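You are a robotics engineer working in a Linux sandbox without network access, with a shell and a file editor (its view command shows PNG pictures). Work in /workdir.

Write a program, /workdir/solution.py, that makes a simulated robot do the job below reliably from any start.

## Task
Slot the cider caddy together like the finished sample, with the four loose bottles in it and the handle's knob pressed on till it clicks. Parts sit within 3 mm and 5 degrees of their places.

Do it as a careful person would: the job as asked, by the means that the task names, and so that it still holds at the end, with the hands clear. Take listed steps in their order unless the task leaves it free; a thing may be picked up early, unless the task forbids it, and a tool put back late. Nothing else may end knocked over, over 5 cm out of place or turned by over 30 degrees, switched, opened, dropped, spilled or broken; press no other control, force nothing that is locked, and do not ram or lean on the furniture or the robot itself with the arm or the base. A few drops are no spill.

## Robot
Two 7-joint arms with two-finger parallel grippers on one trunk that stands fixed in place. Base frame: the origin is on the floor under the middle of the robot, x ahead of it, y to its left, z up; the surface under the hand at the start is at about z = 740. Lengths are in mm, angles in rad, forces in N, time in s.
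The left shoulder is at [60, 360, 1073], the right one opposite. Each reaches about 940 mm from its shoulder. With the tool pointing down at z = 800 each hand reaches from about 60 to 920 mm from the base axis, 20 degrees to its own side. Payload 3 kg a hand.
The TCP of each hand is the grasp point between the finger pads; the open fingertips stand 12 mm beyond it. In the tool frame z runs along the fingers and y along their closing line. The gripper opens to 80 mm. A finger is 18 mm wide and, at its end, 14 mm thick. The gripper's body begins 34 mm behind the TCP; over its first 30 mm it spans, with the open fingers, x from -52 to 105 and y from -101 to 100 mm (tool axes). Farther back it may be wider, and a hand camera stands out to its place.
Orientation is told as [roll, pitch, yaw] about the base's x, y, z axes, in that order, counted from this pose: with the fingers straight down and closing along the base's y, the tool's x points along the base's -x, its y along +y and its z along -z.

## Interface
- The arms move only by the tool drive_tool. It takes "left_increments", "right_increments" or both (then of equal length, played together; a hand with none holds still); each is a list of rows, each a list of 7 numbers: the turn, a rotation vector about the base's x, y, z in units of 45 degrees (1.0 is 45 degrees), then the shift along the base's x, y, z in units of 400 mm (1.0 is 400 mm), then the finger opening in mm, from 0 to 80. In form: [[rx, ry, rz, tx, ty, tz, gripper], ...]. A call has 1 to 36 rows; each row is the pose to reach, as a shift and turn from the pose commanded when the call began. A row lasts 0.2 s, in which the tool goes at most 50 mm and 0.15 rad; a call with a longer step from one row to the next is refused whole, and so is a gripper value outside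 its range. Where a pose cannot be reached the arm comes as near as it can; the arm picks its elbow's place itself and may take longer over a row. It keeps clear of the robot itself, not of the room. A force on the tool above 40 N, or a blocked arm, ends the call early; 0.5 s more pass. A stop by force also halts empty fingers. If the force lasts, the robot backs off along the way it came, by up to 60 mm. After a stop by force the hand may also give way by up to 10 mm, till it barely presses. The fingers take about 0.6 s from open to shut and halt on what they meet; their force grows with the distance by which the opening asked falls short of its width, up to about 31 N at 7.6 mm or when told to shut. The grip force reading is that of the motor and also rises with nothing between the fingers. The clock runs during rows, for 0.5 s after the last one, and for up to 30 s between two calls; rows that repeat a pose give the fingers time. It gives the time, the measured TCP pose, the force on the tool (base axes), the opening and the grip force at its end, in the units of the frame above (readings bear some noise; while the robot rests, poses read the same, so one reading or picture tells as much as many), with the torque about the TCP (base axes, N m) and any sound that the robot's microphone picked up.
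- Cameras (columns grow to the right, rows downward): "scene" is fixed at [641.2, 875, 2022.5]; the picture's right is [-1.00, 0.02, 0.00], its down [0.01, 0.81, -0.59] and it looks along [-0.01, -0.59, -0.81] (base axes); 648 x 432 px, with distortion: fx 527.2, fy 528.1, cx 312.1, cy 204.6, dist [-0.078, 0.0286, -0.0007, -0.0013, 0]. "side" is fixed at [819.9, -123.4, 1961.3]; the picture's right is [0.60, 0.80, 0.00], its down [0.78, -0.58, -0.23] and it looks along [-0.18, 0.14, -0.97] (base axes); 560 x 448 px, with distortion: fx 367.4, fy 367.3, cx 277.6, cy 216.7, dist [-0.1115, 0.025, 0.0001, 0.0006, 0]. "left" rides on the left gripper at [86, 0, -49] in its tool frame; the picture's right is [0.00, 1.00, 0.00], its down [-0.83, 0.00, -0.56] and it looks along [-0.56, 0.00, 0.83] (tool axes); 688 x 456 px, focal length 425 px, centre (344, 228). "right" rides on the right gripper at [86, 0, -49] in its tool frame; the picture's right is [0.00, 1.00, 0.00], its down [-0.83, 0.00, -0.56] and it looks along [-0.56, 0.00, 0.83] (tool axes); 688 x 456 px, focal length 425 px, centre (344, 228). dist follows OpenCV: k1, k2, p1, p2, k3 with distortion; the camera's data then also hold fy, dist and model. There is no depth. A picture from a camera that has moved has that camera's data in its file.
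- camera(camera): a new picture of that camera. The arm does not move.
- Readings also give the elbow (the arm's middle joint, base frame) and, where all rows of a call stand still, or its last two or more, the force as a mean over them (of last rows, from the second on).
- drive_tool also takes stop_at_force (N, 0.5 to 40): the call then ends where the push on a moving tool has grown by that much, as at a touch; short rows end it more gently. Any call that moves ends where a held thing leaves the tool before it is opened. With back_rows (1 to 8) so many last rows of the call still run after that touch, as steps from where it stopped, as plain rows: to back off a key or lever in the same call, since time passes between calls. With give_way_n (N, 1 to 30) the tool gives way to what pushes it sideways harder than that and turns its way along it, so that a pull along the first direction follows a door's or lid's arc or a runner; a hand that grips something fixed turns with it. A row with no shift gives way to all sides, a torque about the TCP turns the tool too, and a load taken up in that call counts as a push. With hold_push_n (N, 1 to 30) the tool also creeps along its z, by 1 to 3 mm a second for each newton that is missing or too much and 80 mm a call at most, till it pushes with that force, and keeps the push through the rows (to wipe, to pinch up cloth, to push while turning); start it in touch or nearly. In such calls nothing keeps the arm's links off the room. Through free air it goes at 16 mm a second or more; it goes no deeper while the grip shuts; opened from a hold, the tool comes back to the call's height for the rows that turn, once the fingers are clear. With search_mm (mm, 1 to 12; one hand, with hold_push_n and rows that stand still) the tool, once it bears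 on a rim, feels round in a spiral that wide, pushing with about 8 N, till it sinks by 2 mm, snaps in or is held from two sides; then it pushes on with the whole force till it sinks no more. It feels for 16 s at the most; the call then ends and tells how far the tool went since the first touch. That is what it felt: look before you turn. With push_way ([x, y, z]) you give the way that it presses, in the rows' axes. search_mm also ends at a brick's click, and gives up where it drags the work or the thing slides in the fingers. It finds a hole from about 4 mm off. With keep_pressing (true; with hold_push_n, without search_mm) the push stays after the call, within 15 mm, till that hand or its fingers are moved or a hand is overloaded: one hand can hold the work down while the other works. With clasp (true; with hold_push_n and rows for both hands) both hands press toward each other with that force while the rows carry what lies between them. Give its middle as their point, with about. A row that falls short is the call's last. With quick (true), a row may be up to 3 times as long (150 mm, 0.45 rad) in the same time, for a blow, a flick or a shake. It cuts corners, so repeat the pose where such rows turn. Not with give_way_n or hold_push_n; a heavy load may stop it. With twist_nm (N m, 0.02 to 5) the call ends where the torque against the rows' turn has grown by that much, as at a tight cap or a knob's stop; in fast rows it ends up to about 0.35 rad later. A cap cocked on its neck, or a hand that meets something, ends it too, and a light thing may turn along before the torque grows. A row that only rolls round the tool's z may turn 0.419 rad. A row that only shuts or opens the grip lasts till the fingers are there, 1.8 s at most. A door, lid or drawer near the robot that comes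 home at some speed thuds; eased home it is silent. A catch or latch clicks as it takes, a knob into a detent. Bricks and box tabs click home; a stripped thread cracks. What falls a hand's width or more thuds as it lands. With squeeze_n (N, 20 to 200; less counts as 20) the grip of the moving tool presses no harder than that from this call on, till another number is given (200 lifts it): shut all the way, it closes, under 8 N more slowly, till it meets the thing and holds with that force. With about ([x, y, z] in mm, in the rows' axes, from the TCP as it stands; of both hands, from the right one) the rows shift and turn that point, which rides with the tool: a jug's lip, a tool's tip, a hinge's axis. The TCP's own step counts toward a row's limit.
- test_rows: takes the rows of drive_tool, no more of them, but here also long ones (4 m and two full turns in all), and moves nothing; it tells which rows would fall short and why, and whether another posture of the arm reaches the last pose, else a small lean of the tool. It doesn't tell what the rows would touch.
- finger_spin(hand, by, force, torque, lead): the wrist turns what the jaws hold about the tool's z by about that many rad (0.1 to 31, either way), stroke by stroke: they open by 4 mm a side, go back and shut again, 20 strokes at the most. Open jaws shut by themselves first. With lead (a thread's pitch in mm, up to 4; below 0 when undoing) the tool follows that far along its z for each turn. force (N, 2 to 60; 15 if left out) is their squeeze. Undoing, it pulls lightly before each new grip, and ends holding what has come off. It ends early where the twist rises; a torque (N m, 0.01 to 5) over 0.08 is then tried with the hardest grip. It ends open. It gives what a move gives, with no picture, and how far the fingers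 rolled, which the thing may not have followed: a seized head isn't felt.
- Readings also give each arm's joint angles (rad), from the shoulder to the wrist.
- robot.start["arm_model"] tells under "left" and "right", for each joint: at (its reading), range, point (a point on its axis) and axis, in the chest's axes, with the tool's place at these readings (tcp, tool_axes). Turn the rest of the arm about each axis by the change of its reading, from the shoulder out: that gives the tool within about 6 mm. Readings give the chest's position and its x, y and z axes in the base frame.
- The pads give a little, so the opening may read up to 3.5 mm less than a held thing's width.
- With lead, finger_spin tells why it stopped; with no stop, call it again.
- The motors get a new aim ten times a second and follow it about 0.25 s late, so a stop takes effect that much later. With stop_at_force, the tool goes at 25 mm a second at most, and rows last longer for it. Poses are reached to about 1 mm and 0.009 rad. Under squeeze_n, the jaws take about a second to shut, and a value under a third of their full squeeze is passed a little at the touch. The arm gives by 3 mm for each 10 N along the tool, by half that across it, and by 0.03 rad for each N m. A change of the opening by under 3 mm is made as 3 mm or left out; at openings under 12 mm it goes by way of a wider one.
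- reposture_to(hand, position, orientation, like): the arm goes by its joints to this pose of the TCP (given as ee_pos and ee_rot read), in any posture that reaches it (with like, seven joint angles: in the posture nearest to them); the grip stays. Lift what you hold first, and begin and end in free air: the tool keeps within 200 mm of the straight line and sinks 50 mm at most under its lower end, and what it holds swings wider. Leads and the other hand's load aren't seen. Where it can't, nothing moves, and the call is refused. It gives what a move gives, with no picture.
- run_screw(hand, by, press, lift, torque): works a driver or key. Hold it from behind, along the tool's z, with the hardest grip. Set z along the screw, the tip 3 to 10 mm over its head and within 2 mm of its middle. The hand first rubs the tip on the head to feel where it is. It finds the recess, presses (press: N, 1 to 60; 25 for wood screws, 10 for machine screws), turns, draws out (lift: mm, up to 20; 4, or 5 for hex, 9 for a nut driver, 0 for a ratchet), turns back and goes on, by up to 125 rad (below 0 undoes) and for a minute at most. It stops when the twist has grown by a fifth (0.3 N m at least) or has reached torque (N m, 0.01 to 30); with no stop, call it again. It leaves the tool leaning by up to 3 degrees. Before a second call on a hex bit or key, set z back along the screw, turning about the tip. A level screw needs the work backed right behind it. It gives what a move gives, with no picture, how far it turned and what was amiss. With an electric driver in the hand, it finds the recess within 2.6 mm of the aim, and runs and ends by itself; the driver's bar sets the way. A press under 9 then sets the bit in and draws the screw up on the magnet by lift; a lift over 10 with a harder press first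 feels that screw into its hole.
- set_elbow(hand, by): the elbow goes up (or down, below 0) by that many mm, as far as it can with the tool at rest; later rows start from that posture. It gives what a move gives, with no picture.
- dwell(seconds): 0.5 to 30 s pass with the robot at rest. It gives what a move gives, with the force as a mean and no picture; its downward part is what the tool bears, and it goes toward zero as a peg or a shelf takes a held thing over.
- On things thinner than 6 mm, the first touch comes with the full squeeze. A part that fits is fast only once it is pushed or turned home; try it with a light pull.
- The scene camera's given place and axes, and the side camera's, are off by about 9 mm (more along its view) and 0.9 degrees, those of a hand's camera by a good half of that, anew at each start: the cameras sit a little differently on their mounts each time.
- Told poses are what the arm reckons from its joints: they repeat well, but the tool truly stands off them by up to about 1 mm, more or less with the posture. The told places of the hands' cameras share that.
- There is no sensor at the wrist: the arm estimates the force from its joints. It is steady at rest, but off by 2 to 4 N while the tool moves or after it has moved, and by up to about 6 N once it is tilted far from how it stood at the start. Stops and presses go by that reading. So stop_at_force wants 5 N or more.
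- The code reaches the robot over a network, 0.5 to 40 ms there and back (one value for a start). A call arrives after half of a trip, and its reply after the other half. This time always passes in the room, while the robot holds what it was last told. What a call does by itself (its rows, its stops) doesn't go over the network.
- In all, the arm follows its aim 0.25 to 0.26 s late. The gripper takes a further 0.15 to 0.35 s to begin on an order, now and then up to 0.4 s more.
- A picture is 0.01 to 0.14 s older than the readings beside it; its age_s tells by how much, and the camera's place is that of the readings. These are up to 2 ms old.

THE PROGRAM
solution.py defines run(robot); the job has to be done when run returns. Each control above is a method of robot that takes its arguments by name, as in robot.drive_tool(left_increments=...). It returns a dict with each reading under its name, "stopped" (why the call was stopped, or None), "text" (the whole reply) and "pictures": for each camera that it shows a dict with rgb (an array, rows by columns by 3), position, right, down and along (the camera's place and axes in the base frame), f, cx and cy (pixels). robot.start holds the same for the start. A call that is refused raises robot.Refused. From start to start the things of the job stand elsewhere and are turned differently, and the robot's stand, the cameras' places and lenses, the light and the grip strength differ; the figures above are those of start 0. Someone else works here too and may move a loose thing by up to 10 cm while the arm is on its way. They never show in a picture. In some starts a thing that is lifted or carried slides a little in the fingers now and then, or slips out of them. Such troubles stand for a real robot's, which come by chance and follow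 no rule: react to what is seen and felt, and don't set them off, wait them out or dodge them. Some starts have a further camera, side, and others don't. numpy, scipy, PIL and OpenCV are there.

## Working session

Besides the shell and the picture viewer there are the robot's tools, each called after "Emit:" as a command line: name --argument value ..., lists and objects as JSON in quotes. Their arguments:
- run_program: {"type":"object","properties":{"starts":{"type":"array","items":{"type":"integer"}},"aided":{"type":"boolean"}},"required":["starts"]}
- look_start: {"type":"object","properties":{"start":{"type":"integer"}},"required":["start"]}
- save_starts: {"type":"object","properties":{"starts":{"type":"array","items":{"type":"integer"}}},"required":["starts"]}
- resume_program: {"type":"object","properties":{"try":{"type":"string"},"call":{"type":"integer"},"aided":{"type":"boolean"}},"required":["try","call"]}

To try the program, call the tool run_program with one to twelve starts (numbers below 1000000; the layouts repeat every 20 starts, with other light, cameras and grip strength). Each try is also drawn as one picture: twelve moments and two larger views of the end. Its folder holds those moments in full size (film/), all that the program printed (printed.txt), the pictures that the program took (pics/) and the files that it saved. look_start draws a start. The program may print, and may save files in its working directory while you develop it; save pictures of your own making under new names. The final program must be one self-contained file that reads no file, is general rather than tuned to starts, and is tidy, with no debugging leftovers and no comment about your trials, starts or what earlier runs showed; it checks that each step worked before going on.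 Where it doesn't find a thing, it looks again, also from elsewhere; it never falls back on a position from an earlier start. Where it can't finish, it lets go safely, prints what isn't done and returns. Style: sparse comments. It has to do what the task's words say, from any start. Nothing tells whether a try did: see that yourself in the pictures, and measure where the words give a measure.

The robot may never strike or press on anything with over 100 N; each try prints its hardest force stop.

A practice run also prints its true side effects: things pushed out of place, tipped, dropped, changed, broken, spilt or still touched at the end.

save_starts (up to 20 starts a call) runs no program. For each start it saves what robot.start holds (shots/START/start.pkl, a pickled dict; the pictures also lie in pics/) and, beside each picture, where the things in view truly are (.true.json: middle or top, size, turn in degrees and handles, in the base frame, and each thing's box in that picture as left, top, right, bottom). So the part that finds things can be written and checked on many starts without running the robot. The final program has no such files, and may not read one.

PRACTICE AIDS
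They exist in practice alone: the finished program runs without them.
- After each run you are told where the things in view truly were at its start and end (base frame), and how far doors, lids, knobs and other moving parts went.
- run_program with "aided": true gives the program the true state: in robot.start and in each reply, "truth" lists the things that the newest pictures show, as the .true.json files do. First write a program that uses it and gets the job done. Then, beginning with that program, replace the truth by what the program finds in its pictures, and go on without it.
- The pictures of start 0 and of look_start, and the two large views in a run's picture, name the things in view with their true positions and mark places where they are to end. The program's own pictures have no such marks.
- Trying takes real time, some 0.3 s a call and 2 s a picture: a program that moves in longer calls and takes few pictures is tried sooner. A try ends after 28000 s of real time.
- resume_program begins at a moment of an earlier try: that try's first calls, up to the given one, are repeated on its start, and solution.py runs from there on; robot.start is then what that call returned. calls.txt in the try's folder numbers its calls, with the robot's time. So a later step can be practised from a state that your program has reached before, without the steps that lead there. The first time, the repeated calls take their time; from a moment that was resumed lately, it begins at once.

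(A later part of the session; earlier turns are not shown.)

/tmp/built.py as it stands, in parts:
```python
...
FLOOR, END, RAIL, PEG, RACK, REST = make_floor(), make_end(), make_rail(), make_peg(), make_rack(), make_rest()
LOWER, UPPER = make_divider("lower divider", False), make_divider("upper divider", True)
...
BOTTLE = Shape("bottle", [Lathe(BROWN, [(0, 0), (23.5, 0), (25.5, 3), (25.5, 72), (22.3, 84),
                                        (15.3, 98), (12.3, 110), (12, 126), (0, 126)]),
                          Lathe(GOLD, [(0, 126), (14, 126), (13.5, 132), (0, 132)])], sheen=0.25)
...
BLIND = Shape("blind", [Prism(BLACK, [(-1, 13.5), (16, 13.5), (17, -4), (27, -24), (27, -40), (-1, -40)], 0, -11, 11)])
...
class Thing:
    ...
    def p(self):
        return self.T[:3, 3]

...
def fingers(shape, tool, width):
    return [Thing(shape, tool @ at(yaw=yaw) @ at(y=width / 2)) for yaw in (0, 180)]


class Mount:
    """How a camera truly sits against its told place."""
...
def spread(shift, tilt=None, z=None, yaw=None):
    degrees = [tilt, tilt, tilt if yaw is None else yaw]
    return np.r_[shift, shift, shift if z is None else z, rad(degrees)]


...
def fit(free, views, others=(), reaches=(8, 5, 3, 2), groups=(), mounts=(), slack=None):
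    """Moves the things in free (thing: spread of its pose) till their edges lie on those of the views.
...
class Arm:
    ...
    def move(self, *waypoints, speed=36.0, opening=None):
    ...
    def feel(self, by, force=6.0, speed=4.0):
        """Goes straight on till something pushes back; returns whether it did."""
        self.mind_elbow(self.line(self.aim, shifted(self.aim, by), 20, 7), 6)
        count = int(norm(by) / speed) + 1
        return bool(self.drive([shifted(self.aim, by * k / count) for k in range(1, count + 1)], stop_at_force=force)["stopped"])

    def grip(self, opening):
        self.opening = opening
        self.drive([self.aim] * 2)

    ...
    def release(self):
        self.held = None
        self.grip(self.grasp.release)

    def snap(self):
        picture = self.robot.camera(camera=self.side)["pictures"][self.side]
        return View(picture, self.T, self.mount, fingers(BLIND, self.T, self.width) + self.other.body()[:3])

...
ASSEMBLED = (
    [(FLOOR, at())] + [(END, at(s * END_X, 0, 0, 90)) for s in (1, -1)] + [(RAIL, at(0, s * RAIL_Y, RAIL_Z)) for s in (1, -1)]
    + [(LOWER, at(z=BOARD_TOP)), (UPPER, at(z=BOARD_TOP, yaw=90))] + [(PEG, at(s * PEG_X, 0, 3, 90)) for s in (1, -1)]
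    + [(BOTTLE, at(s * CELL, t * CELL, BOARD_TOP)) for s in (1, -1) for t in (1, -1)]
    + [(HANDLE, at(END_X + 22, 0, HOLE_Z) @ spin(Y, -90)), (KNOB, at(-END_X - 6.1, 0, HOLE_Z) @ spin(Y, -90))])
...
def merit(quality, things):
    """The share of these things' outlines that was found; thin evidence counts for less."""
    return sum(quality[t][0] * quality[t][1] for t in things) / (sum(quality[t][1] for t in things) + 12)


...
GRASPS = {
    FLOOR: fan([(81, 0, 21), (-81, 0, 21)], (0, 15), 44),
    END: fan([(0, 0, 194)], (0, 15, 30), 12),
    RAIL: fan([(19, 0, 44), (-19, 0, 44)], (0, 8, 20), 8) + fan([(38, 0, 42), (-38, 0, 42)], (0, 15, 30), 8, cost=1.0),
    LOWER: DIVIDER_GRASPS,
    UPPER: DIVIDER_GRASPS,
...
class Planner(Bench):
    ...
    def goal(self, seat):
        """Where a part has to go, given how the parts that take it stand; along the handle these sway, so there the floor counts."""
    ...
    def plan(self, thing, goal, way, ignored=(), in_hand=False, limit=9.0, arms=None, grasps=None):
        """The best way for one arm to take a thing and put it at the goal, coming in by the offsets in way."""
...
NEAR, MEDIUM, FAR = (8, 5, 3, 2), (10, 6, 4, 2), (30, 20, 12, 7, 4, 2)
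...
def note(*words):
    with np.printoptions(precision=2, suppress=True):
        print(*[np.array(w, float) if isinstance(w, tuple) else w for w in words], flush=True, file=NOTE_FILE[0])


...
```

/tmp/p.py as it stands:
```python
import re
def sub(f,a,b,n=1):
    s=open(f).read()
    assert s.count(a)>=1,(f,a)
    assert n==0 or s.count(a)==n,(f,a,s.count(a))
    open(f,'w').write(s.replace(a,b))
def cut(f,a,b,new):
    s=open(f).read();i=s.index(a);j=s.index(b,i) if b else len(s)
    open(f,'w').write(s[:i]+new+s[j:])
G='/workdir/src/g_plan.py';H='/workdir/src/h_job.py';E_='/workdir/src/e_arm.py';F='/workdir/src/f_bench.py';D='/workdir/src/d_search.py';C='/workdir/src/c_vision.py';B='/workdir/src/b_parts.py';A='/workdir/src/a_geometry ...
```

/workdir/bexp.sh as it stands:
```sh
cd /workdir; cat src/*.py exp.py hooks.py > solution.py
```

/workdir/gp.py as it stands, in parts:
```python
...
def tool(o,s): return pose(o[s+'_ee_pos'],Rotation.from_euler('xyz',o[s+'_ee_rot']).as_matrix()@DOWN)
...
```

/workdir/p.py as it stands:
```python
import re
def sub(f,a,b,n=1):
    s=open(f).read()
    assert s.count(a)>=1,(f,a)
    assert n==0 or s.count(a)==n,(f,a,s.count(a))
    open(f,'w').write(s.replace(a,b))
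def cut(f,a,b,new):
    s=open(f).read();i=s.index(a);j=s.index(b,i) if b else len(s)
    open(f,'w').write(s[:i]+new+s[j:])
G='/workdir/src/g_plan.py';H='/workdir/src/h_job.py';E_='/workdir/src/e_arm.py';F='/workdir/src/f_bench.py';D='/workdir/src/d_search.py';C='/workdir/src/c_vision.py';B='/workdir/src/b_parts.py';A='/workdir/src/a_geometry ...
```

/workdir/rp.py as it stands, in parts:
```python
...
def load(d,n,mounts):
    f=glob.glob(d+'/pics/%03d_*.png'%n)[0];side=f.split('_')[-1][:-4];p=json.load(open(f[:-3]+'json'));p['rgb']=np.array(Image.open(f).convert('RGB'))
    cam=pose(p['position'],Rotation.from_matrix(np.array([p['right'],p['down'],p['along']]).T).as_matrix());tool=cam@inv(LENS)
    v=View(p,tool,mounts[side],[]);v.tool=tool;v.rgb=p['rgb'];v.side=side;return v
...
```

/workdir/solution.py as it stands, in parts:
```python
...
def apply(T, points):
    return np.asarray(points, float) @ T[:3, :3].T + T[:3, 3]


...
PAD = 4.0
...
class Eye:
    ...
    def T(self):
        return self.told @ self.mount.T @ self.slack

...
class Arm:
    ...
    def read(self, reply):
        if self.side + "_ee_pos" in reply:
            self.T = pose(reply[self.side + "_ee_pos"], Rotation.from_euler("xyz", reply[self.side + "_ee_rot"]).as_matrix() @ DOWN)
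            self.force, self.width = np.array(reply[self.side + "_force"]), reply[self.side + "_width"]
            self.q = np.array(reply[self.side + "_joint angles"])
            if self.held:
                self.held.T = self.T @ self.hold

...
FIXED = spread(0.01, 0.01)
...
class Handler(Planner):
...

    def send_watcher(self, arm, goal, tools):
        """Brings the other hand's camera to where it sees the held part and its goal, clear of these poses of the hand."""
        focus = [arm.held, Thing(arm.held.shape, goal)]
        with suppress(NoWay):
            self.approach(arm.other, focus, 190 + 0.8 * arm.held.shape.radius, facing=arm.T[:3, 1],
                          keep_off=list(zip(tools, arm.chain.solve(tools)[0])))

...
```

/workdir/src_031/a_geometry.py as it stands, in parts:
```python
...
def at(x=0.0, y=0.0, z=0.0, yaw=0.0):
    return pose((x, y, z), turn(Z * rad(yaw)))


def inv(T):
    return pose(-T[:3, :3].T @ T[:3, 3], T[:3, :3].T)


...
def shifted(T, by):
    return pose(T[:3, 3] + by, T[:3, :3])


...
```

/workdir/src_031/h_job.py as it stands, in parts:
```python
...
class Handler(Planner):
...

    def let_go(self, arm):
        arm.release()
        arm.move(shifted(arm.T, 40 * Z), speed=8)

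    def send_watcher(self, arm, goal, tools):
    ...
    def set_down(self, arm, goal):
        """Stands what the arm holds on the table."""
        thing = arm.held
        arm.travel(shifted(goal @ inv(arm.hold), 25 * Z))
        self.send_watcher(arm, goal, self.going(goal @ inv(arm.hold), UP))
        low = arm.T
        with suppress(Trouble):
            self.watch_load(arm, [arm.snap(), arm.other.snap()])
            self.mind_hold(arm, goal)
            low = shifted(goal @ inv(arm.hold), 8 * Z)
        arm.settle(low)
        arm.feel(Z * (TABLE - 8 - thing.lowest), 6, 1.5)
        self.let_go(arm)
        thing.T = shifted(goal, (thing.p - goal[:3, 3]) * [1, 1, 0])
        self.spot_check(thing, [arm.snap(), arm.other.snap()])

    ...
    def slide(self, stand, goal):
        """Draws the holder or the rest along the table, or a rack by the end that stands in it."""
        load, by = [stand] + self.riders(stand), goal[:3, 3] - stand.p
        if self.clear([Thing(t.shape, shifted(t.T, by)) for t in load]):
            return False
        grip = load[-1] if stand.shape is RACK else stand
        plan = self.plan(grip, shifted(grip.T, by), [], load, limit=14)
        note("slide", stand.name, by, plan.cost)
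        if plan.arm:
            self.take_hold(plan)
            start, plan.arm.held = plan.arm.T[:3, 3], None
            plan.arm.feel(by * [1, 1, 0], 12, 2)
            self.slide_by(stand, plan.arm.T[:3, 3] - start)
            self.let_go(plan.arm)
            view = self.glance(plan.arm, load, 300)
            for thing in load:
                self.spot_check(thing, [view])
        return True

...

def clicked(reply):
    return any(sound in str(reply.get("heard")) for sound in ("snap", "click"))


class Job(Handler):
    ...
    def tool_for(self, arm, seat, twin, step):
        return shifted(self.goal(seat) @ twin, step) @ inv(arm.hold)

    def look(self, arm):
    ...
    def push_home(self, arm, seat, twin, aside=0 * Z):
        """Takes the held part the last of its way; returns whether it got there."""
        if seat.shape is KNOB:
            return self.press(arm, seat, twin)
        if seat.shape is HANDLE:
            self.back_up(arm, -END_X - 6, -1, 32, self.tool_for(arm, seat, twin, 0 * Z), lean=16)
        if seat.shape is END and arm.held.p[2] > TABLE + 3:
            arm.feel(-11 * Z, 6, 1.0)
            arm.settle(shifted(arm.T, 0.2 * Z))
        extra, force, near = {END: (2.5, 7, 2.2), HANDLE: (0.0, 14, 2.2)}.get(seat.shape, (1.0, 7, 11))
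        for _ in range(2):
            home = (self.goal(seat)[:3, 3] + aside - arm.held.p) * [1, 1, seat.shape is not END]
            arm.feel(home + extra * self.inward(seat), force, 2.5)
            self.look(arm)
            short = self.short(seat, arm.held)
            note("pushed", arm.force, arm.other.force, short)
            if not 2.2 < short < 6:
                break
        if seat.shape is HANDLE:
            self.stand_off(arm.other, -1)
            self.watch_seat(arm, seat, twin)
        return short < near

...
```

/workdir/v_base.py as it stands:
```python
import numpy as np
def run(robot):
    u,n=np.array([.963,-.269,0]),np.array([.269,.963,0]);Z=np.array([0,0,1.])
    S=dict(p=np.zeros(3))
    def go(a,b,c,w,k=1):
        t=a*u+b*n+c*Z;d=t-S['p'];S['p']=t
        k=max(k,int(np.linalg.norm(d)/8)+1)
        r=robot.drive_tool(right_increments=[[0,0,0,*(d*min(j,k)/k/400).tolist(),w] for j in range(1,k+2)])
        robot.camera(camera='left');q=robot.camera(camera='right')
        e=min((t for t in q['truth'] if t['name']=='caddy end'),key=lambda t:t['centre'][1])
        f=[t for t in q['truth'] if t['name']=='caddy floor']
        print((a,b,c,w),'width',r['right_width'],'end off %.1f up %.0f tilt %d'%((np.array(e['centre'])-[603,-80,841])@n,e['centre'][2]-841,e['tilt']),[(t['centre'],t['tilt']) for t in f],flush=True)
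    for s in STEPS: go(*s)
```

```bash
cd /workdir && rm -rf src_038 && cp -r src src_038 && cat > q.py <<'EOF'
from p import *
sub(H,'''    def let_go(self, arm):
        arm.release()
        arm.move(shifted(arm.T, 40 * Z), speed=8)
''','''    def clings(self, arm, thing):
        """Whether a part that was let go shows at one of the open fingers rather than where it was left."""
        views, others, spare = [arm.snap()], [t for t in self.things if t is not thing], (arm.width - arm.grasp.width) / 2
        guesses = [Thing(thing.shape, T) for T in [thing.T] + [arm.T @ at(y=y) @ arm.hold for y in (spare, -spare)]]
        stayed, *lifted = (merit(fit({guess: spread(0.5, 0.6)}, views, others, (5, 3, 2)), [guess]) for guess in guesses)
        note("clings", thing.name, np.array([stayed, *lifted]))
        return max(lifted) > max(0.6, stayed + 0.25)

    def let_go(self, arm, thing):
        """Opens the fingers and rises; a part that comes along is set back, gripped and let go again."""
        low = arm.T
        for tries_left in (2, 1, 0):
            arm.release()
            arm.move(shifted(low, 10 * Z), speed=8)
            if not (tries_left and self.clings(arm, thing)):
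                break
            print(f"Setback: the {thing.name} clung to a finger.")
            arm.feel((low - arm.T)[:3, 3], 7)
            arm.grip(0)
        arm.move(shifted(low, 40 * Z), speed=8)
''')
sub(H,'''        self.let_go(arm)
        thing.T = shifted(goal''','''        self.let_go(arm, thing)
        thing.T = shifted(goal''')
sub(H,'self.let_go(plan.arm)','self.let_go(plan.arm, grip)')
sub(H,'''            thing = arm.held
            self.let_go(arm)
''','''            thing = arm.held
            self.let_go(arm, thing)
''')
sub(H,'''        self.let_go(arm)
        seat.thing, thing.T''','''        self.let_go(arm, thing)
        seat.thing, thing.T''')
sub(H,'self.let_go(arm)\n','self.let_go(arm, arm.held)\n')
sub(H,'''def clicked(reply):''','''def drift(shape, tool):
    """How far from where it hangs a part comes to stand; for a bottle that goes by the hand's lean."""
    return tool[:3, :3] @ [-0.6, 0, 3.7] * [1, 1, 0] * (shape is BOTTLE)


def clicked(reply):''')
sub(H,'''        return shifted(self.goal(seat) @ twin, step) @ inv(arm.hold)
''','''        tool = self.goal(seat) @ twin @ inv(arm.hold)
        return shifted(tool, step - drift(seat.shape, tool))
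''')
sub(H,'home = (self.goal(seat)[:3, 3] + aside - arm.held.p) *','home = (self.goal(seat)[:3, 3] + aside - drift(seat.shape, arm.T) - arm.held.p) *')
EOF
python3 q.py && grep -n "let_go" src/*.py && grep -n "def shifted" -A3 src/a_geometry.py && cat > cl.py <<'EOF'
from rp import *
d='runs/043_start123'
fs=sorted(glob.glob(d+'/pics/*_right.png'));ns=[int(f.split('/')[-1][:3]) for f in fs];print(ns)
w=pickle.load(open('runs/028_start103/s01.pkl','rb'))
mounts={'left':Mount(),'right':Mount()}
F=at(622,-11,740,74.4);mem=[Thing(s,F@T) for s,T in ASSEMBLED if s in(FLOOR,END,LOWER,UPPER)]
vs=[load('runs/039_start123',n,mounts) for n in(301,304,308,316)]
for v in vs: v.hands=fingers(BLIND,v.tool,12)+[Thing(END,v.tool@inv(at(yaw=0)@GRASPS[END][0].T))]
near=min((t for t in mem if t.shape is END),key=lambda t:t.p[1]);rest=[t for t in mem if t is not near]
print(fit({t:spread(1,.3) for t in rest},vs,[],FAR,mounts=[mounts['right']]).values())
v=vs[-1];v.hands=fingers(BLIND,v.tool,12);near.T=v.tool@inv(GRASPS[END][0].T)
print(fit({near:spread(1,1)},[v],rest,FAR).values(),near.middle);hold=inv(v.tool)@near.T
for n,width in zip(ns[-10:],(24,24,24,12,24,24,24,24,50,50)):
    v=load(d,n,mounts);v.hands=fingers(BLIND,v.tool,width);sp=(width-12.3)/2
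    g=[Thing(END,T) for T in [near.T]+[v.tool@at(y=y)@hold for y in(sp,-sp)]]
    print(n,width,v.tool[2,3].round(1),np.array([merit(fit({t:spread(.5,.6)},[v],rest,(5,3,2)),[t]) for t in g]))
EOF
python3 cl.py
```

```text
src/h_job.py:161:    def let_go(self, arm, thing):
src/h_job.py:201:        self.let_go(arm, thing)
src/h_job.py:273:            self.let_go(plan.arm, grip)
src/h_job.py:516:            self.let_go(arm, thing)
src/h_job.py:606:        self.let_go(arm, thing)
src/h_job.py:769:                    self.let_go(arm, arm.held)
53:def shifted(T, by):
54-    return pose(T[:3, 3] + by, T[:3, :3])
55-
56-
[320, 323, 326, 329, 332, 335, 338, 341, 344, 347]
dict_values([(np.float64(0.9257246376811594), 552), (np.float64(0.9811320754716981), 212), (np.float64(0.7373737373737373), 396), (np.float64(0.7990196078431373), 408)])
dict_values([(np.float64(0.9396551724137931), 116)]) [603.23 -78.01 841.77]
320 24 938.5 [0.   0.41 0.29]
323 24 947.6 [0.   0.15 0.1 ]
326 24 939.2 [0.   0.08 0.06]
329 12 939.1 [0.91 0.91 0.91]
332 24 939.1 [0.37 0.   0.49]
335 24 949.2 [0.36 0.   0.41]
338 24 938.8 [0.36 0.   0.39]
341 24 936.7 [0.38 0.01 0.38]
344 50 936.7 [0.36 0.01 0.  ]
347 50 949.3 [0.36 0.02 0.  ]
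```

```bash
cd /workdir && (cat v_base.py; echo "STEPS=[(0,0,0,24),(0,0,0,0),(0,0,0,24),(0,0,0,0),(0,0,0,34),(0,0,10,34)]") > solution.py
```

```text
(no output)
```

Emit:
resume_program --try "039_start123" --call 280 --aided true

```text
start 123: the program ran to its end; ended at 485 s after 18 calls; force stops 0; side effects: none; picture: runs/044_start123/film.png
truly, at the start (base frame, mm): caddy floor middle [514.0, -79.0, 754.0], turned 8.0 degrees; caddy divider middle [647.0, 212.0, 778.0], turned -33.0 degrees; caddy divider middle [660.0, -211.0, 778.0], turned 2.0 degrees; caddy end middle [707.0, 304.0, 849.0], turned -33.0 degrees; locking peg middle [574.0, 51.0, 766.0], turned -7.0 degrees; caddy rail middle [677.0, 258.0, 773.0], turned -33.0 degrees; caddy end middle [663.0, -321.0, 849.0], turned 2.0 degrees; locking peg middle [449.0, -380.0, 766.0], turned -131.0 degrees; caddy rail middle [661.0, -266.0, 773.0], turned 2.0 degrees; pear cider bottle middle [743.0, 450.0, 806.0], turned 154.0 degrees; pear cider bottle middle [509.0, 381.0, 806.0], turned 147.0 degrees; pear cider bottle middle [727.0, -406.0, 806.0], turned -161.0 degrees; pear cider bottle middle [573.0, -420.0, 806.0], turned -114.0 degrees; caddy handle middle [485.0, 117.0, 764.0], turned 14.0 degrees; handle knob middle [666.0, -517.0, 751.0], turned 42.0 degrees; key holder middle [500.0, -240.0, 755.0], turned -90.0 degrees
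truly, at the end (base frame, mm): caddy floor middle [622.0, -10.0, 754.0], turned 74.0 degrees; caddy divider middle [621.0, -12.0, 798.0], turned -105.0 degrees; caddy divider middle [622.0, -12.0, 798.0], turned -15.0 degrees; caddy end middle [642.0, 59.0, 841.0], turned -16.0 degrees; caddy rail middle [677.0, 258.0, 773.0], turned -33.0 degrees; caddy end middle [603.0, -80.0, 841.0], turned -16.0 degrees; locking peg middle [449.0, -380.0, 766.0], turned -131.0 degrees; caddy rail middle [661.0, -266.0, 773.0], turned 2.0 degrees; pear cider bottle middle [743.0, 450.0, 806.0], turned 154.0 degrees; pear cider bottle middle [509.0, 381.0, 806.0], turned 147.0 degrees; pear cider bottle middle [727.0, -406.0, 806.0], turned -161.0 degrees; pear cider bottle middle [573.0, -420.0, 806.0], turned -114.0 degrees; caddy handle middle [485.0, 117.0, 764.0], turned 14.0 degrees; handle knob middle [666.0, -517.0, 751.0], turned 42.0 degrees; key holder middle [500.0, -240.0, 755.0], turned -90.0 degrees; grooved holder middle [661.0, -266.0, 754.0], turned -88.0 degrees
(0, 0, 0, 24) width 23.7 end off -6.3 up 0 tilt 1 [([622.0, -11.0, 754.0], 0)]
(0, 0, 0, 0) width 11.8 end off 1.0 up 0 tilt 1 [([622.0, -11.0, 754.0], 0)]
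(0, 0, 0, 24) width 23.7 end off -1.0 up 0 tilt 0 [([622.0, -11.0, 754.0], 0)]
(0, 0, 0, 0) width 11.8 end off 1.0 up 0 tilt 0 [([622.0, -11.0, 754.0], 0)]
(0, 0, 0, 34) width 33.7 end off 0.0 up 0 tilt 0 [([622.0, -10.0, 754.0], 0)]
(0, 0, 10, 34) width 33.7 end off 0.0 up 0 tilt 0 [([622.0, -10.0, 754.0], 0)]
```

```bash
cd /workdir && cp final_038.py solution.py; cat > cl2.py <<'EOF'
exec(open('cl.py').read().split('for n,width in zip')[0])
for d,widths in (('runs/043_start123',(24,24,24,12,24,24,24,24,50,50)),('runs/044_start123',(24,12,24,12,34,34))):
  ns=[int(f.split('/')[-1][:3]) for f in sorted(glob.glob(d+'/pics/*_right.png'))]
  for n,width in zip(ns,widths):
    v=load(d,n,mounts);v.hands=fingers(BLIND,v.tool,width);sp=(width-12.3)/2;pad=v.tool@at(z=PAD);out=[]
    for y in (0,sp,-sp):
        g=Thing(END,v.tool@at(y=y)@hold)
        m=merit(fit({g:FIXED},[v],rest,(20,12,7,4,2),[([g],pad,spread(2,1.5))]),[g])
        out+=[m,apply(inv(v.tool)@g.T@inv(hold),PAD*Z)[1]]
    print(n,width,v.tool[2,3].round(1),np.array(out))
EOF
python3 cl2.py
```

```text
[320, 323, 326, 329, 332, 335, 338, 341, 344, 347]
dict_values([(np.float64(0.9257246376811594), 552), (np.float64(0.9811320754716981), 212), (np.float64(0.7373737373737373), 396), (np.float64(0.7990196078431373), 408)])
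dict_values([(np.float64(0.9396551724137931), 116)]) [603.23 -78.01 841.77]
320 24 938.5 [ 0.91 -6.25  0.41  6.18  0.93 -6.29]
323 24 947.6 [ 0.03  1.09  0.4   6.32  0.92 -6.23]
326 24 939.2 [ 0.06  0.92  0.41  6.53  0.86 -6.  ]
329 12 939.1 [ 0.91 -0.02  0.91 -0.02  0.91 -0.02]
332 24 939.1 [ 0.93 -3.33  0.41  8.72  0.92 -3.37]
335 24 949.2 [ 0.81 -2.43  0.45  8.99  0.81 -2.48]
338 24 938.8 [ 0.91 -3.06  0.49  8.78  0.91 -3.09]
341 24 936.7 [ 0.92 -2.83  0.25  8.76  0.92 -2.85]
344 50 936.7 [  0.88  -2.85   0.02  19.82   0.1  -17.15]
347 50 949.3 [  0.84  -2.31   0.02  19.41   0.14 -17.3 ]
320 24 938.5 [ 0.91 -6.25  0.41  6.18  0.93 -6.29]
323 12 938.4 [0.91 0.05 0.91 0.02 0.91 0.05]
326 24 938.5 [ 0.89 -3.29  0.54  8.56  0.9  -3.34]
329 12 938.7 [0.91 0.05 0.91 0.05 0.91 0.05]
332 34 938.6 [ 0.91 -2.82  0.52  9.14  0.37 -5.69]
335 34 948.7 [ 0.82 -2.02  0.05 11.28  0.49 -2.85]
```

```bash
cd /workdir && cat > q.py <<'EOF'
from p import *
cut(H,'    def clings(self, arm, thing):','    def send_watcher','''    def clings(self, arm, thing):
        """Whether a part that was let go has gone along with one of the opening fingers."""
        views, others = [arm.snap()], [t for t in self.things if t is not thing]
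        spare, results = (arm.width - arm.grasp.width) / 2, []
        for y in (0, spare, -spare):
            guess = Thing(thing.shape, arm.T @ at(y=y) @ arm.hold)
            quality = fit({guess: FIXED}, views, others, FAR[1:], [([guess], arm.T @ at(z=PAD), spread(2, 1.5))])
            aside = apply(inv(arm.T) @ guess.T @ inv(arm.hold), PAD * Z)[1]
            results.append((merit(quality, [guess]) - 0.1 * bool(y), abs(aside)))
        share, aside = max(results)
        note("clings", thing.name, round(spare, 1), np.array(results).ravel())
        return share > 0.55 and aside > spare - 1

    def let_go(self, arm, thing):
        """Opens the fingers and rises; a part that stays on one of them is first gripped and let go again."""
        arm.release()
        for _ in range(2):
            if not self.clings(arm, thing):
                break
            print(f"Setback: the {thing.name} stayed on a finger.")
            arm.grip(0)
            arm.release()
        arm.move(shifted(arm.T, 40 * Z), speed=8)

''')
EOF
python3 q.py && cat exp.py && sh bexp.sh && python3 -c "import ast;ast.parse(open('solution.py').read())"
```

```text
INJECT={}
```

Emit:
run_program --starts '[123,121,111]' --aided true

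```text
start 123: the program ran to its end; ended at 1199 s after 748 calls; force stops 0; side effects: none; picture: runs/045_start123/film.png
truly, at the start (base frame, mm): caddy floor middle [514.0, -79.0, 754.0], turned 8.0 degrees; caddy divider middle [647.0, 212.0, 778.0], turned -33.0 degrees; caddy divider middle [660.0, -211.0, 778.0], turned 2.0 degrees; caddy end middle [707.0, 304.0, 849.0], turned -33.0 degrees; locking peg middle [574.0, 51.0, 766.0], turned -7.0 degrees; caddy rail middle [677.0, 258.0, 773.0], turned -33.0 degrees; caddy end middle [663.0, -321.0, 849.0], turned 2.0 degrees; locking peg middle [449.0, -380.0, 766.0], turned -131.0 degrees; caddy rail middle [661.0, -266.0, 773.0], turned 2.0 degrees; pear cider bottle middle [743.0, 450.0, 806.0], turned 154.0 degrees; pear cider bottle middle [509.0, 381.0, 806.0], turned 147.0 degrees; pear cider bottle middle [727.0, -406.0, 806.0], turned -161.0 degrees; pear cider bottle middle [573.0, -420.0, 806.0], turned -114.0 degrees; caddy handle middle [485.0, 117.0, 764.0], turned 14.0 degrees; handle knob middle [666.0, -517.0, 751.0], turned 42.0 degrees; key holder middle [500.0, -240.0, 755.0], turned -90.0 degrees
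truly, at the end (base frame, mm): caddy floor middle [622.0, -9.0, 754.0], turned 73.0 degrees; caddy divider middle [621.0, -9.0, 798.0], turned -106.0 degrees; caddy divider middle [621.0, -8.0, 798.0], turned -16.0 degrees; caddy end middle [643.0, 60.0, 841.0], turned -17.0 degrees; locking peg middle [647.0, 76.0, 770.0], turned -17.0 degrees; caddy rail middle [689.0, -29.0, 815.0], turned -106.0 degrees; caddy end middle [602.0, -78.0, 841.0], turned -17.0 degrees; caddy rail middle [556.0, 10.0, 815.0], turned 74.0 degrees; pear cider bottle middle [599.0, 33.0, 834.0], turned 28.0 degrees; pear cider bottle middle [665.0, 13.0, 834.0], turned 34.0 degrees; pear cider bottle middle [580.0, -32.0, 834.0], turned -62.0 degrees; pear cider bottle middle [645.0, -51.0, 834.0], turned -43.0 degrees; caddy handle middle [624.0, -7.0, 919.0], turned -17.0 degrees; handle knob middle [599.0, -93.0, 919.0], turned 164.0 degrees
The knob clicked home.

start 121: the program ran to its end; ended at 1446 s after 874 calls; force stops 0; side effects: none; picture: runs/045_start121/film.png
truly, at the start (base frame, mm): caddy floor middle [689.0, 175.0, 754.0], turned -91.0 degrees; caddy divider middle [722.0, 349.0, 778.0], turned -27.0 degrees; caddy divider middle [656.0, -102.0, 778.0], turned 14.0 degrees; caddy end middle [772.0, 447.0, 849.0], turned -27.0 degrees; locking peg middle [652.0, -305.0, 766.0], turned 25.0 degrees; caddy rail middle [747.0, 398.0, 773.0], turned -27.0 degrees; caddy end middle [682.0, -208.0, 849.0], turned 14.0 degrees; locking peg middle [646.0, 23.0, 766.0], turned -97.0 degrees; caddy rail middle [669.0, -155.0, 773.0], turned 14.0 degrees; pear cider bottle middle [809.0, 587.0, 806.0], turned 87.0 degrees; pear cider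 bottle middle [716.0, 594.0, 806.0], turned 49.0 degrees; pear cider bottle middle [732.0, -361.0, 806.0], turned -143.0 degrees; pear cider bottle middle [812.0, -73.0, 806.0], turned -110.0 degrees; caddy handle middle [482.0, 370.0, 764.0], turned 20.0 degrees; handle knob middle [451.0, 88.0, 751.0], turned -176.0 degrees; key holder middle [500.0, -90.0, 755.0], turned -90.0 degrees
truly, at the end (base frame, mm): caddy floor middle [598.0, 109.0, 754.0], turned -98.0 degrees; caddy divider middle [598.0, 109.0, 798.0], turned -98.0 degrees; caddy divider middle [599.0, 109.0, 798.0], turned 172.0 degrees; caddy end middle [609.0, 181.0, 841.0], turned -8.0 degrees; locking peg middle [585.0, 21.0, 770.0], turned -8.0 degrees; caddy rail middle [667.0, 100.0, 815.0], turned -98.0 degrees; caddy end middle [588.0, 38.0, 841.0], turned -8.0 degrees; locking peg middle [611.0, 197.0, 770.0], turned 172.0 degrees; caddy rail middle [530.0, 119.0, 815.0], turned 82.0 degrees; pear cider bottle middle [637.0, 137.0, 834.0], turned 138.0 degrees; pear cider bottle middle [569.0, 148.0, 834.0], turned -80.0 degrees; pear cider bottle middle [560.0, 79.0, 834.0], turned 28.0 degrees; pear cider bottle middle [626.0, 71.0, 834.0], turned 152.0 degrees; caddy handle middle [598.0, 111.0, 919.0], turned -8.0 degrees; handle knob middle [586.0, 22.0, 919.0], turned -8.0 degrees
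Setback: no clear way for the left arm.
The knob clicked home.

start 111: the program ran to its end; ended at 1352 s after 835 calls; force stops 0; side effects: none; picture: runs/045_start111/film.png
truly, at the start (base frame, mm): caddy floor middle [605.0, 80.0, 754.0], turned -85.0 degrees; caddy divider middle [683.0, 302.0, 778.0], turned -14.0 degrees; caddy divider middle [681.0, -121.0, 778.0], turned 19.0 degrees; caddy end middle [710.0, 409.0, 849.0], turned -14.0 degrees; locking peg middle [532.0, -329.0, 766.0], turned 5.0 degrees; caddy rail middle [696.0, 356.0, 773.0], turned -14.0 degrees; caddy end middle [717.0, -225.0, 849.0], turned 19.0 degrees; locking peg middle [713.0, -11.0, 766.0], turned 64.0 degrees; caddy rail middle [699.0, -173.0, 773.0], turned 19.0 degrees; pear cider bottle middle [783.0, 494.0, 806.0], turned -33.0 degrees; pear cider bottle middle [710.0, 582.0, 806.0], turned 32.0 degrees; pear cider bottle middle [668.0, -444.0, 806.0], turned 77.0 degrees; pear cider bottle middle [655.0, -323.0, 806.0], turned -73.0 degrees; caddy handle middle [474.0, 195.0, 764.0], turned -6.0 degrees; handle knob middle [771.0, -300.0, 751.0], turned 6.0 degrees; grooved holder middle [696.0, 356.0, 754.0], turned -104.0 degrees
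truly, at the end (base frame, mm): caddy floor middle [590.0, 80.0, 754.0], turned -98.0 degrees; caddy divider middle [590.0, 80.0, 798.0], turned -98.0 degrees; caddy divider middle [590.0, 80.0, 798.0], turned -8.0 degrees; caddy end middle [601.0, 152.0, 841.0], turned -8.0 degrees; locking peg middle [602.0, 169.0, 770.0], turned -8.0 degrees; caddy rail middle [660.0, 71.0, 815.0], turned -98.0 degrees; caddy end middle [581.0, 9.0, 841.0], turned -8.0 degrees; locking peg middle [578.0, -8.0, 770.0], turned 172.0 degrees; caddy rail middle [523.0, 90.0, 815.0], turned 82.0 degrees; pear cider bottle middle [562.0, 119.0, 834.0], turned -150.0 degrees; pear cider bottle middle [629.0, 111.0, 834.0], turned -68.0 degrees; pear cider bottle middle [620.0, 40.0, 834.0], turned -127.0 degrees; pear cider bottle middle [552.0, 50.0, 834.0], turned 22.0 degrees; caddy handle middle [591.0, 82.0, 919.0], turned -8.0 degrees; handle knob middle [579.0, -7.0, 919.0], turned -8.0 degrees
Setback: the rail slipped out of the fingers.
The knob clicked home.
```

```bash
cd /workdir && cp final_038.py solution.py; cat > ends/045.txt <<'EOF'
123: caddy floor middle [622.0, -9.0, 754.0], turned 73.0 degrees; caddy divider middle [621.0, -9.0, 798.0], turned -106.0 degrees; caddy divider middle [621.0, -8.0, 798.0], turned -16.0 degrees; caddy end middle [643.0, 60.0, 841.0], turned -17.0 degrees; locking peg middle [647.0, 76.0, 770.0], turned -17.0 degrees; caddy rail middle [689.0, -29.0, 815.0], turned -106.0 degrees; caddy end middle [602.0, -78.0, 841.0], turned -17.0 degrees; caddy rail middle [556.0, 10.0, 815.0], turned 74.0 degrees; pear cider bottle middle [599.0, 33.0, 834.0], turned 28.0 degrees; pear cider bottle middle [665.0, 13.0, 834.0], turned 34.0 degrees; pear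 cider bottle middle [580.0, -32.0, 834.0], turned -62.0 degrees; pear cider bottle middle [645.0, -51.0, 834.0], turned -43.0 degrees; caddy handle middle [624.0, -7.0, 919.0], turned -17.0 degrees; handle knob middle [599.0, -93.0, 919.0], turned 164.0 degrees
121: caddy floor middle [598.0, 109.0, 754.0], turned -98.0 degrees; caddy divider middle [598.0, 109.0, 798.0], turned -98.0 degrees; caddy divider middle [599.0, 109.0, 798.0], turned 172.0 degrees; caddy end middle [609.0, 181.0, 841.0], turned -8.0 degrees; locking peg middle [585.0, 21.0, 770.0], turned -8.0 degrees; caddy rail middle [667.0, 100.0, 815.0], turned -98.0 degrees; caddy end middle [588.0, 38.0, 841.0], turned -8.0 degrees; locking peg middle [611.0, 197.0, 770.0], turned 172.0 degrees; caddy rail middle [530.0, 119.0, 815.0], turned 82.0 degrees; pear cider bottle middle [637.0, 137.0, 834.0], turned 138.0 degrees; pear cider bottle middle [569.0, 148.0, 834.0], turned -80.0 degrees; pear cider bottle middle [560.0, 79.0, 834.0], turned 28.0 degrees; pear cider bottle middle [626.0, 71.0, 834.0], turned 152.0 degrees; caddy handle middle [598.0, 111.0, 919.0], turned -8.0 degrees; handle knob middle [586.0, 22.0, 919.0], turned -8.0 degrees
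111: caddy floor middle [590.0, 80.0, 754.0], turned -98.0 degrees; caddy divider middle [590.0, 80.0, 798.0], turned -98.0 degrees; caddy divider middle [590.0, 80.0, 798.0], turned -8.0 degrees; caddy end middle [601.0, 152.0, 841.0], turned -8.0 degrees; locking peg middle [602.0, 169.0, 770.0], turned -8.0 degrees; caddy rail middle [660.0, 71.0, 815.0], turned -98.0 degrees; caddy end middle [581.0, 9.0, 841.0], turned -8.0 degrees; locking peg middle [578.0, -8.0, 770.0], turned 172.0 degrees; caddy rail middle [523.0, 90.0, 815.0], turned 82.0 degrees; pear cider bottle middle [562.0, 119.0, 834.0], turned -150.0 degrees; pear cider bottle middle [629.0, 111.0, 834.0], turned -68.0 degrees; pear cider bottle middle [620.0, 40.0, 834.0], turned -127.0 degrees; pear cider bottle middle [552.0, 50.0, 834.0], turned 22.0 degrees; caddy handle middle [591.0, 82.0, 919.0], turned -8.0 degrees; handle knob middle [579.0, -7.0, 919.0], turned -8.0 degrees
EOF
python3 chk.py ends/045.txt; ls runs/045_start123 | head -50 | tr '\n' ' '; for s in 123 121 111; do echo == $s; grep -h "^clings\|^placed bottle\|^correct\|^inspect\|TROUBLE" runs/045_start$s/*.txt | cut -c1-230; done; sed -i 's/for run in (27,31,39)/for run in map(int,sys.argv[1:])/' bot2.py; python3 bot2.py 45 | head -13
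```

```text
123 max 2.6 mm 1 deg | div 1.0 div 1.4 end 0.6 peg 0.6 rai 0.7 end 0.7 rai 0.7 bot 1.3 bot 1.5 bot 1.3 bot 1.3 han 2.2 kno 2.6 | not listed: {'peg': 1}
121 max 2.0 mm 0 deg | div 0.0 div 1.0 end 0.8 peg 0.6 rai 1.0 end 0.7 peg 0.6 rai 0.5 bot 1.5 bot 0.6 bot 1.5 bot 2.0 han 1.3 kno 1.3 | not listed: {}
111 max 1.8 mm 0 deg | div 0.0 div 0.0 end 1.4 peg 1.0 rai 1.4 end 1.0 peg 0.5 rai 1.7 bot 1.8 bot 1.2 bot 0.9 bot 1.2 han 1.6 kno 1.5 | not listed: {}
calls.txt film film.png log.pkl notes.txt pics printed.txt s01.meta s01.pkl s02.meta s02.pkl s03.meta s03.pkl s04.meta s04.pkl s05.meta s05.pkl s06.meta s06.pkl s07.meta s07.pkl s08.meta s08.pkl s09.meta s09.pkl s10.meta s10.pkl s11.meta s11.pkl s12.meta s12.pkl s13.meta s13.pkl s14.meta s14.pkl s15.meta s15.pkl s16.meta s16.pkl s17.meta s17.pkl s18.meta s18.pkl s19.meta s19.pkl solution.py ws.pkl == 123
clings peg 6.1 [ 0.82  0.01 -0.01  5.93 -0.07  5.85]
clings floor 5.9 [0.73 0.48 0.45 5.95 0.37 5.95]
clings lower divider 6.0 [ 0.8   0.85 -0.08  5.03 -0.1   7.73]
clings upper divider 6.0 [ 0.8   0.13  0.26  7.9  -0.1   7.45]
clings end 5.8 [0.89 2.34 0.74 1.79 0.8  2.32]
clings end 5.8 [0.91 0.52 0.33 0.08 0.81 0.54]
clings peg 6.1 [ 0.78  0.35 -0.01  4.84 -0.03  5.15]
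clings peg 6.1 [ 0.46  0.04  0.24  4.86 -0.1   6.05]
clings peg 6.1 [0.69 0.2  0.25 5.25 0.32 3.04]
clings rail 6.2 [0.81 0.19 0.18 7.92 0.45 1.8 ]
clings rail 6.0 [0.72 0.05 0.12 8.04 0.22 2.65]
clings bottle 6.1 [ 0.    0.   -0.1   6.15 -0.03  6.57]
placed bottle [0.56 0.04] [-0.52 -0.23 -0.17  0.02  0.03  0.  ]
clings bottle 6.0 [0.61 0.08 0.12 5.51 0.08 4.23]
placed bottle [1.59 0.05] [-1.2  -1.05  0.04 -0.05 -0.03 -0.  ]
clings bottle 6.1 [ 0.36  0.12  0.03  6.   -0.03  6.04]
placed bottle [0.91 0.03] [ 0.7  -0.52 -0.05  0.03  0.01 -0.  ]
clings bottle 6.0 [ 0.07  1.35 -0.1   6.    0.02  6.16]
placed bottle [1.06 0.02] [ 1.02  0.16 -0.16 -0.02  0.01 -0.  ]
inspect lower divider 0.9/0.4 upper divider 1.2/0.2 end 0.3/0.1 end 0.2/0.2 peg 0.8/0.8 peg 0.5/0.3 rail 0.3/0.2 rail 0.3/0.2 bottle 1.1/0.1 bottle 1.5/0.1 bottle 1.4/0.1 bottle 1.0/0.0
clings handle 5.8 [ 0.57  0.5  -0.06  5.53  0.12  2.4 ]
clings knob 6.0 [ 0.39  0.05 -0.07  6.11 -0.05  5.25]
inspect lower divider 0.9/0.4 upper divider 1.2/0.2 end 0.5/0.2 end 0.8/0.6 peg 0.6/0.4 peg 0.7/0.2 rail 0.7/0.3 rail 1.0/0.2 bottle 1.4/0.2 bottle 1.4/0.1 bottle 1.4/0.1 bottle 0.8/0.0 handle 2.3/0.2 knob 2.0/0.4
== 121
clings peg 5.9 [ 0.78  0.06 -0.03  5.44 -0.03  5.77]
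clings knob 5.9 [ 0.73  0.49 -0.07  5.93 -0.07  6.16]
clings floor 5.9 [0.71 0.12 0.41 5.95 0.41 5.95]
clings lower divider 5.9 [ 0.69  0.92 -0.08  4.97 -0.    8.25]
clings upper divider 5.9 [ 0.78  0.04 -0.08  4.82 -0.1   5.95]
clings end 5.9 [0.87 0.12 0.77 0.05 0.11 3.45]
clings end 5.9 [ 0.89  3.64 -0.09  4.69  0.79  3.75]
TROUBLE no clear way for the left arm
clings peg 6.1 [0.71 0.02 0.14 6.1  0.16 5.86]
clings peg 5.9 [ 0.76  0.81 -0.04  4.69 -0.04  5.03]
clings peg 6.1 [0.61 0.46 0.22 4.95 0.14 6.1 ]
clings bottle 5.7 [0.5  0.4  0.09 4.26 0.06 5.15]
clings peg 6.1 [ 0.64  0.15 -0.01  4.78 -0.05  5.83]
clings rail 6.3 [ 0.81  0.09 -0.08  5.69  0.07  7.38]
clings rail 6.2 [ 0.73  0.13 -0.09  5.91 -0.06  5.14]
clings bottle 6.2 [ 0.12  0.16 -0.1   6.2   0.1   5.9 ]
placed bottle [0.48 0.01] [-0.36 -0.3  -0.1   0.01  0.    0.  ]
clings bottle 5.9 [0.53 0.07 0.05 5.03 0.26 5.79]
placed bottle [1.5  0.04] [-1.14 -0.96  0.06 -0.03 -0.03  0.  ]
clings bottle 6.1 [0.48 0.01 0.12 5.32 0.24 5.38]
placed bottle [0.86 0.03] [-0.16 -0.81  0.08  0.03  0.    0.  ]
clings bottle 5.9 [0.45 0.59 0.22 5.22 0.18 5.92]
placed bottle [0.63 0.1 ] [ 0.35  0.39 -0.05 -0.1   0.02  0.  ]
inspect lower divider 0.4/0.3 upper divider 2.0/0.3 end 0.6/0.1 end 0.4/0.1 peg 0.7/0.5 peg 0.6/0.5 rail 0.9/0.4 rail 0.8/0.4 bottle 1.1/0.1 bottle 1.4/0.1 bottle 0.8/0.1 bottle 1.2/0.1
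clings handle 5.8 [ 0.61  0.3  -0.06  5.73 -0.03  2.82]
clings knob 5.9 [ 0.7   0.32 -0.07  5.74 -0.08  5.68]
clings knob 5.9 [ 0.36  0.2  -0.04  4.16 -0.06  4.97]
inspect lower divider 0.4/0.3 upper divider 2.0/0.3 end 0.2/0.2 end 0.5/0.1 peg 0.8/0.5 peg 1.0/0.7 rail 0.9/0.3 rail 0.8/0.4 bottle 0.8/0.1 bottle 1.1/0.1 bottle 0.7/0.2 bottle 1.6/0.2 handle 1.0/0.3 knob 0.3/0.6
== 111
clings peg 6.1 [ 0.79  0.28 -0.05  5.81 -0.04  6.25]
clings floor 5.9 [0.78 0.11 0.25 5.92 0.26 5.47]
clings lower divider 6.1 [ 0.78  0.25 -0.07  4.54  0.35  8.36]
clings upper divider 6.1 [ 0.8   0.27 -0.1   5.51 -0.1   7.21]
clings end 5.9 [0.84 1.64 0.76 1.05 0.72 1.15]
clings end 5.9 [ 0.88  0.21 -0.08  4.84  0.76  0.74]
clings peg 6.1 [0.88 0.19 0.12 4.55 0.13 2.6 ]
clings peg 6.1 [0.77 0.41 0.17 4.4  0.08 6.  ]
clings bottle 5.9 [0.5  0.35 0.04 5.93 0.1  4.41]
clings peg 6.1 [0.59 0.21 0.08 6.2  0.04 6.05]
clings rail 6.1 [ 0.8   0.01 -0.01  5.56  0.38  2.31]
TROUBLE the rail slipped out of the fingers
clings rail 6.1 [ 0.82  0.06 -0.09  6.05  0.05  8.58]
clings bottle 6.1 [ 0.44  0.07 -0.    6.18  0.02  6.62]
placed bottle [0.86 0.01] [-0.51 -0.67 -0.11  0.01 -0.    0.  ]
clings bottle 5.7 [ 0.24  0.47  0.2   5.48 -0.1   4.84]
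placed bottle [1.37 0.04] [ 1.2   0.74 -0.04  0.04 -0.01  0.  ]
clings bottle 5.9 [0.52 0.64 0.02 6.18 0.05 3.91]
placed bottle [1.18 0.01] [-0.67 -0.95 -0.06  0.01 -0.01  0.  ]
clings bottle 6.1 [0.45 0.08 0.12 4.96 0.11 6.36]
placed bottle [0.93 0.06] [-0.88 -0.07  0.04  0.05 -0.03  0.  ]
inspect lower divider 0.6/0.3 upper divider 0.4/0.2 end 0.6/0.1 end 0.8/0.2 peg 0.6/0.3 peg 0.6/0.5 rail 1.2/0.1 rail 1.3/0.3 bottle 1.0/0.1 bottle 1.1/0.1 bottle 1.0/0.0 bottle 1.4/0.1
clings handle 5.9 [ 0.64  0.24 -0.08  4.86 -0.01  3.26]
clings knob 5.9 [ 0.45  0.15 -0.06  4.15 -0.1   6.1 ]
inspect lower divider 0.6/0.3 upper divider 0.4/0.2 end 0.4/0.2 end 0.6/0.2 peg 0.8/0.8 peg 0.6/0.6 rail 1.0/0.1 rail 1.1/0.4 bottle 0.8/0.1 bottle 1.4/0.1 bottle 1.0/0.1 bottle 1.8/0.1 handle 0.8/0.2 knob 0.3/0.2
123 534_left   2 pitch   0 z 149.7 err(tool xy) -1.0 +0.6 | pad-nom -0.5 -0.9 | bottle-pad -0.5 +1.5 
123 567_left   2 pitch  15 z 151.0 err(tool xy) -1.3 -0.3 | pad-nom -0.6 -0.4 | bottle-pad -0.8 +0.0 
123 601_right  2 pitch  -0 z 150.4 err(tool xy) -0.6 -0.9 | pad-nom -0.4 +0.6 | bottle-pad -0.3 -1.4 
123 636_right  2 pitch  -0 z 149.1 err(tool xy) -0.9 +1.5 | pad-nom +0.9 +1.8 | bottle-pad -1.8 -0.3 
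121 664_left   2 pitch  15 z 148.4 err(tool xy) -1.9 -1.0 | pad-nom -0.8 -0.2 | bottle-pad -1.0 -0.8 *
121 628_left   2 pitch  -0 z 150.6 err(tool xy) -0.6 +0.4 | pad-nom -0.9 +1.0 | bottle-pad +0.3 -0.5 
121 700_right  2 pitch  14 z 148.4 err(tool xy) +0.7 -1.1 | pad-nom +0.0 +0.5 | bottle-pad +0.7 -1.5 
121 735_right  2 pitch  15 z 150.5 err(tool xy) -0.7 +2.1 | pad-nom -1.5 +1.9 | bottle-pad +0.8 +0.2 *
111 610_left   2 pitch   0 z 146.5 err(tool xy) -0.4 +0.9 | pad-nom -2.5 +0.5 | bottle-pad +2.1 +0.3 
111 648_left   3 pitch  -0 z 145.0 err(tool xy) +1.1 -1.2 | pad-nom -1.1 -0.4 | bottle-pad +2.2 -0.7 
111 725_right  2 pitch  15 z 148.6 err(tool xy) +1.2 +0.5 | pad-nom +4.1 -0.4 | bottle-pad -2.9 +0.8 
111 687_right  2 pitch  -0 z 148.0 err(tool xy) +0.8 -0.2 | pad-nom +4.9 +0.3 | bottle-pad -4.1 -0.5 
[-0.29  0.1   0.13  0.35 -0.42 -0.25] [0.95 1.01 2.1  0.84 1.8  0.84]
```

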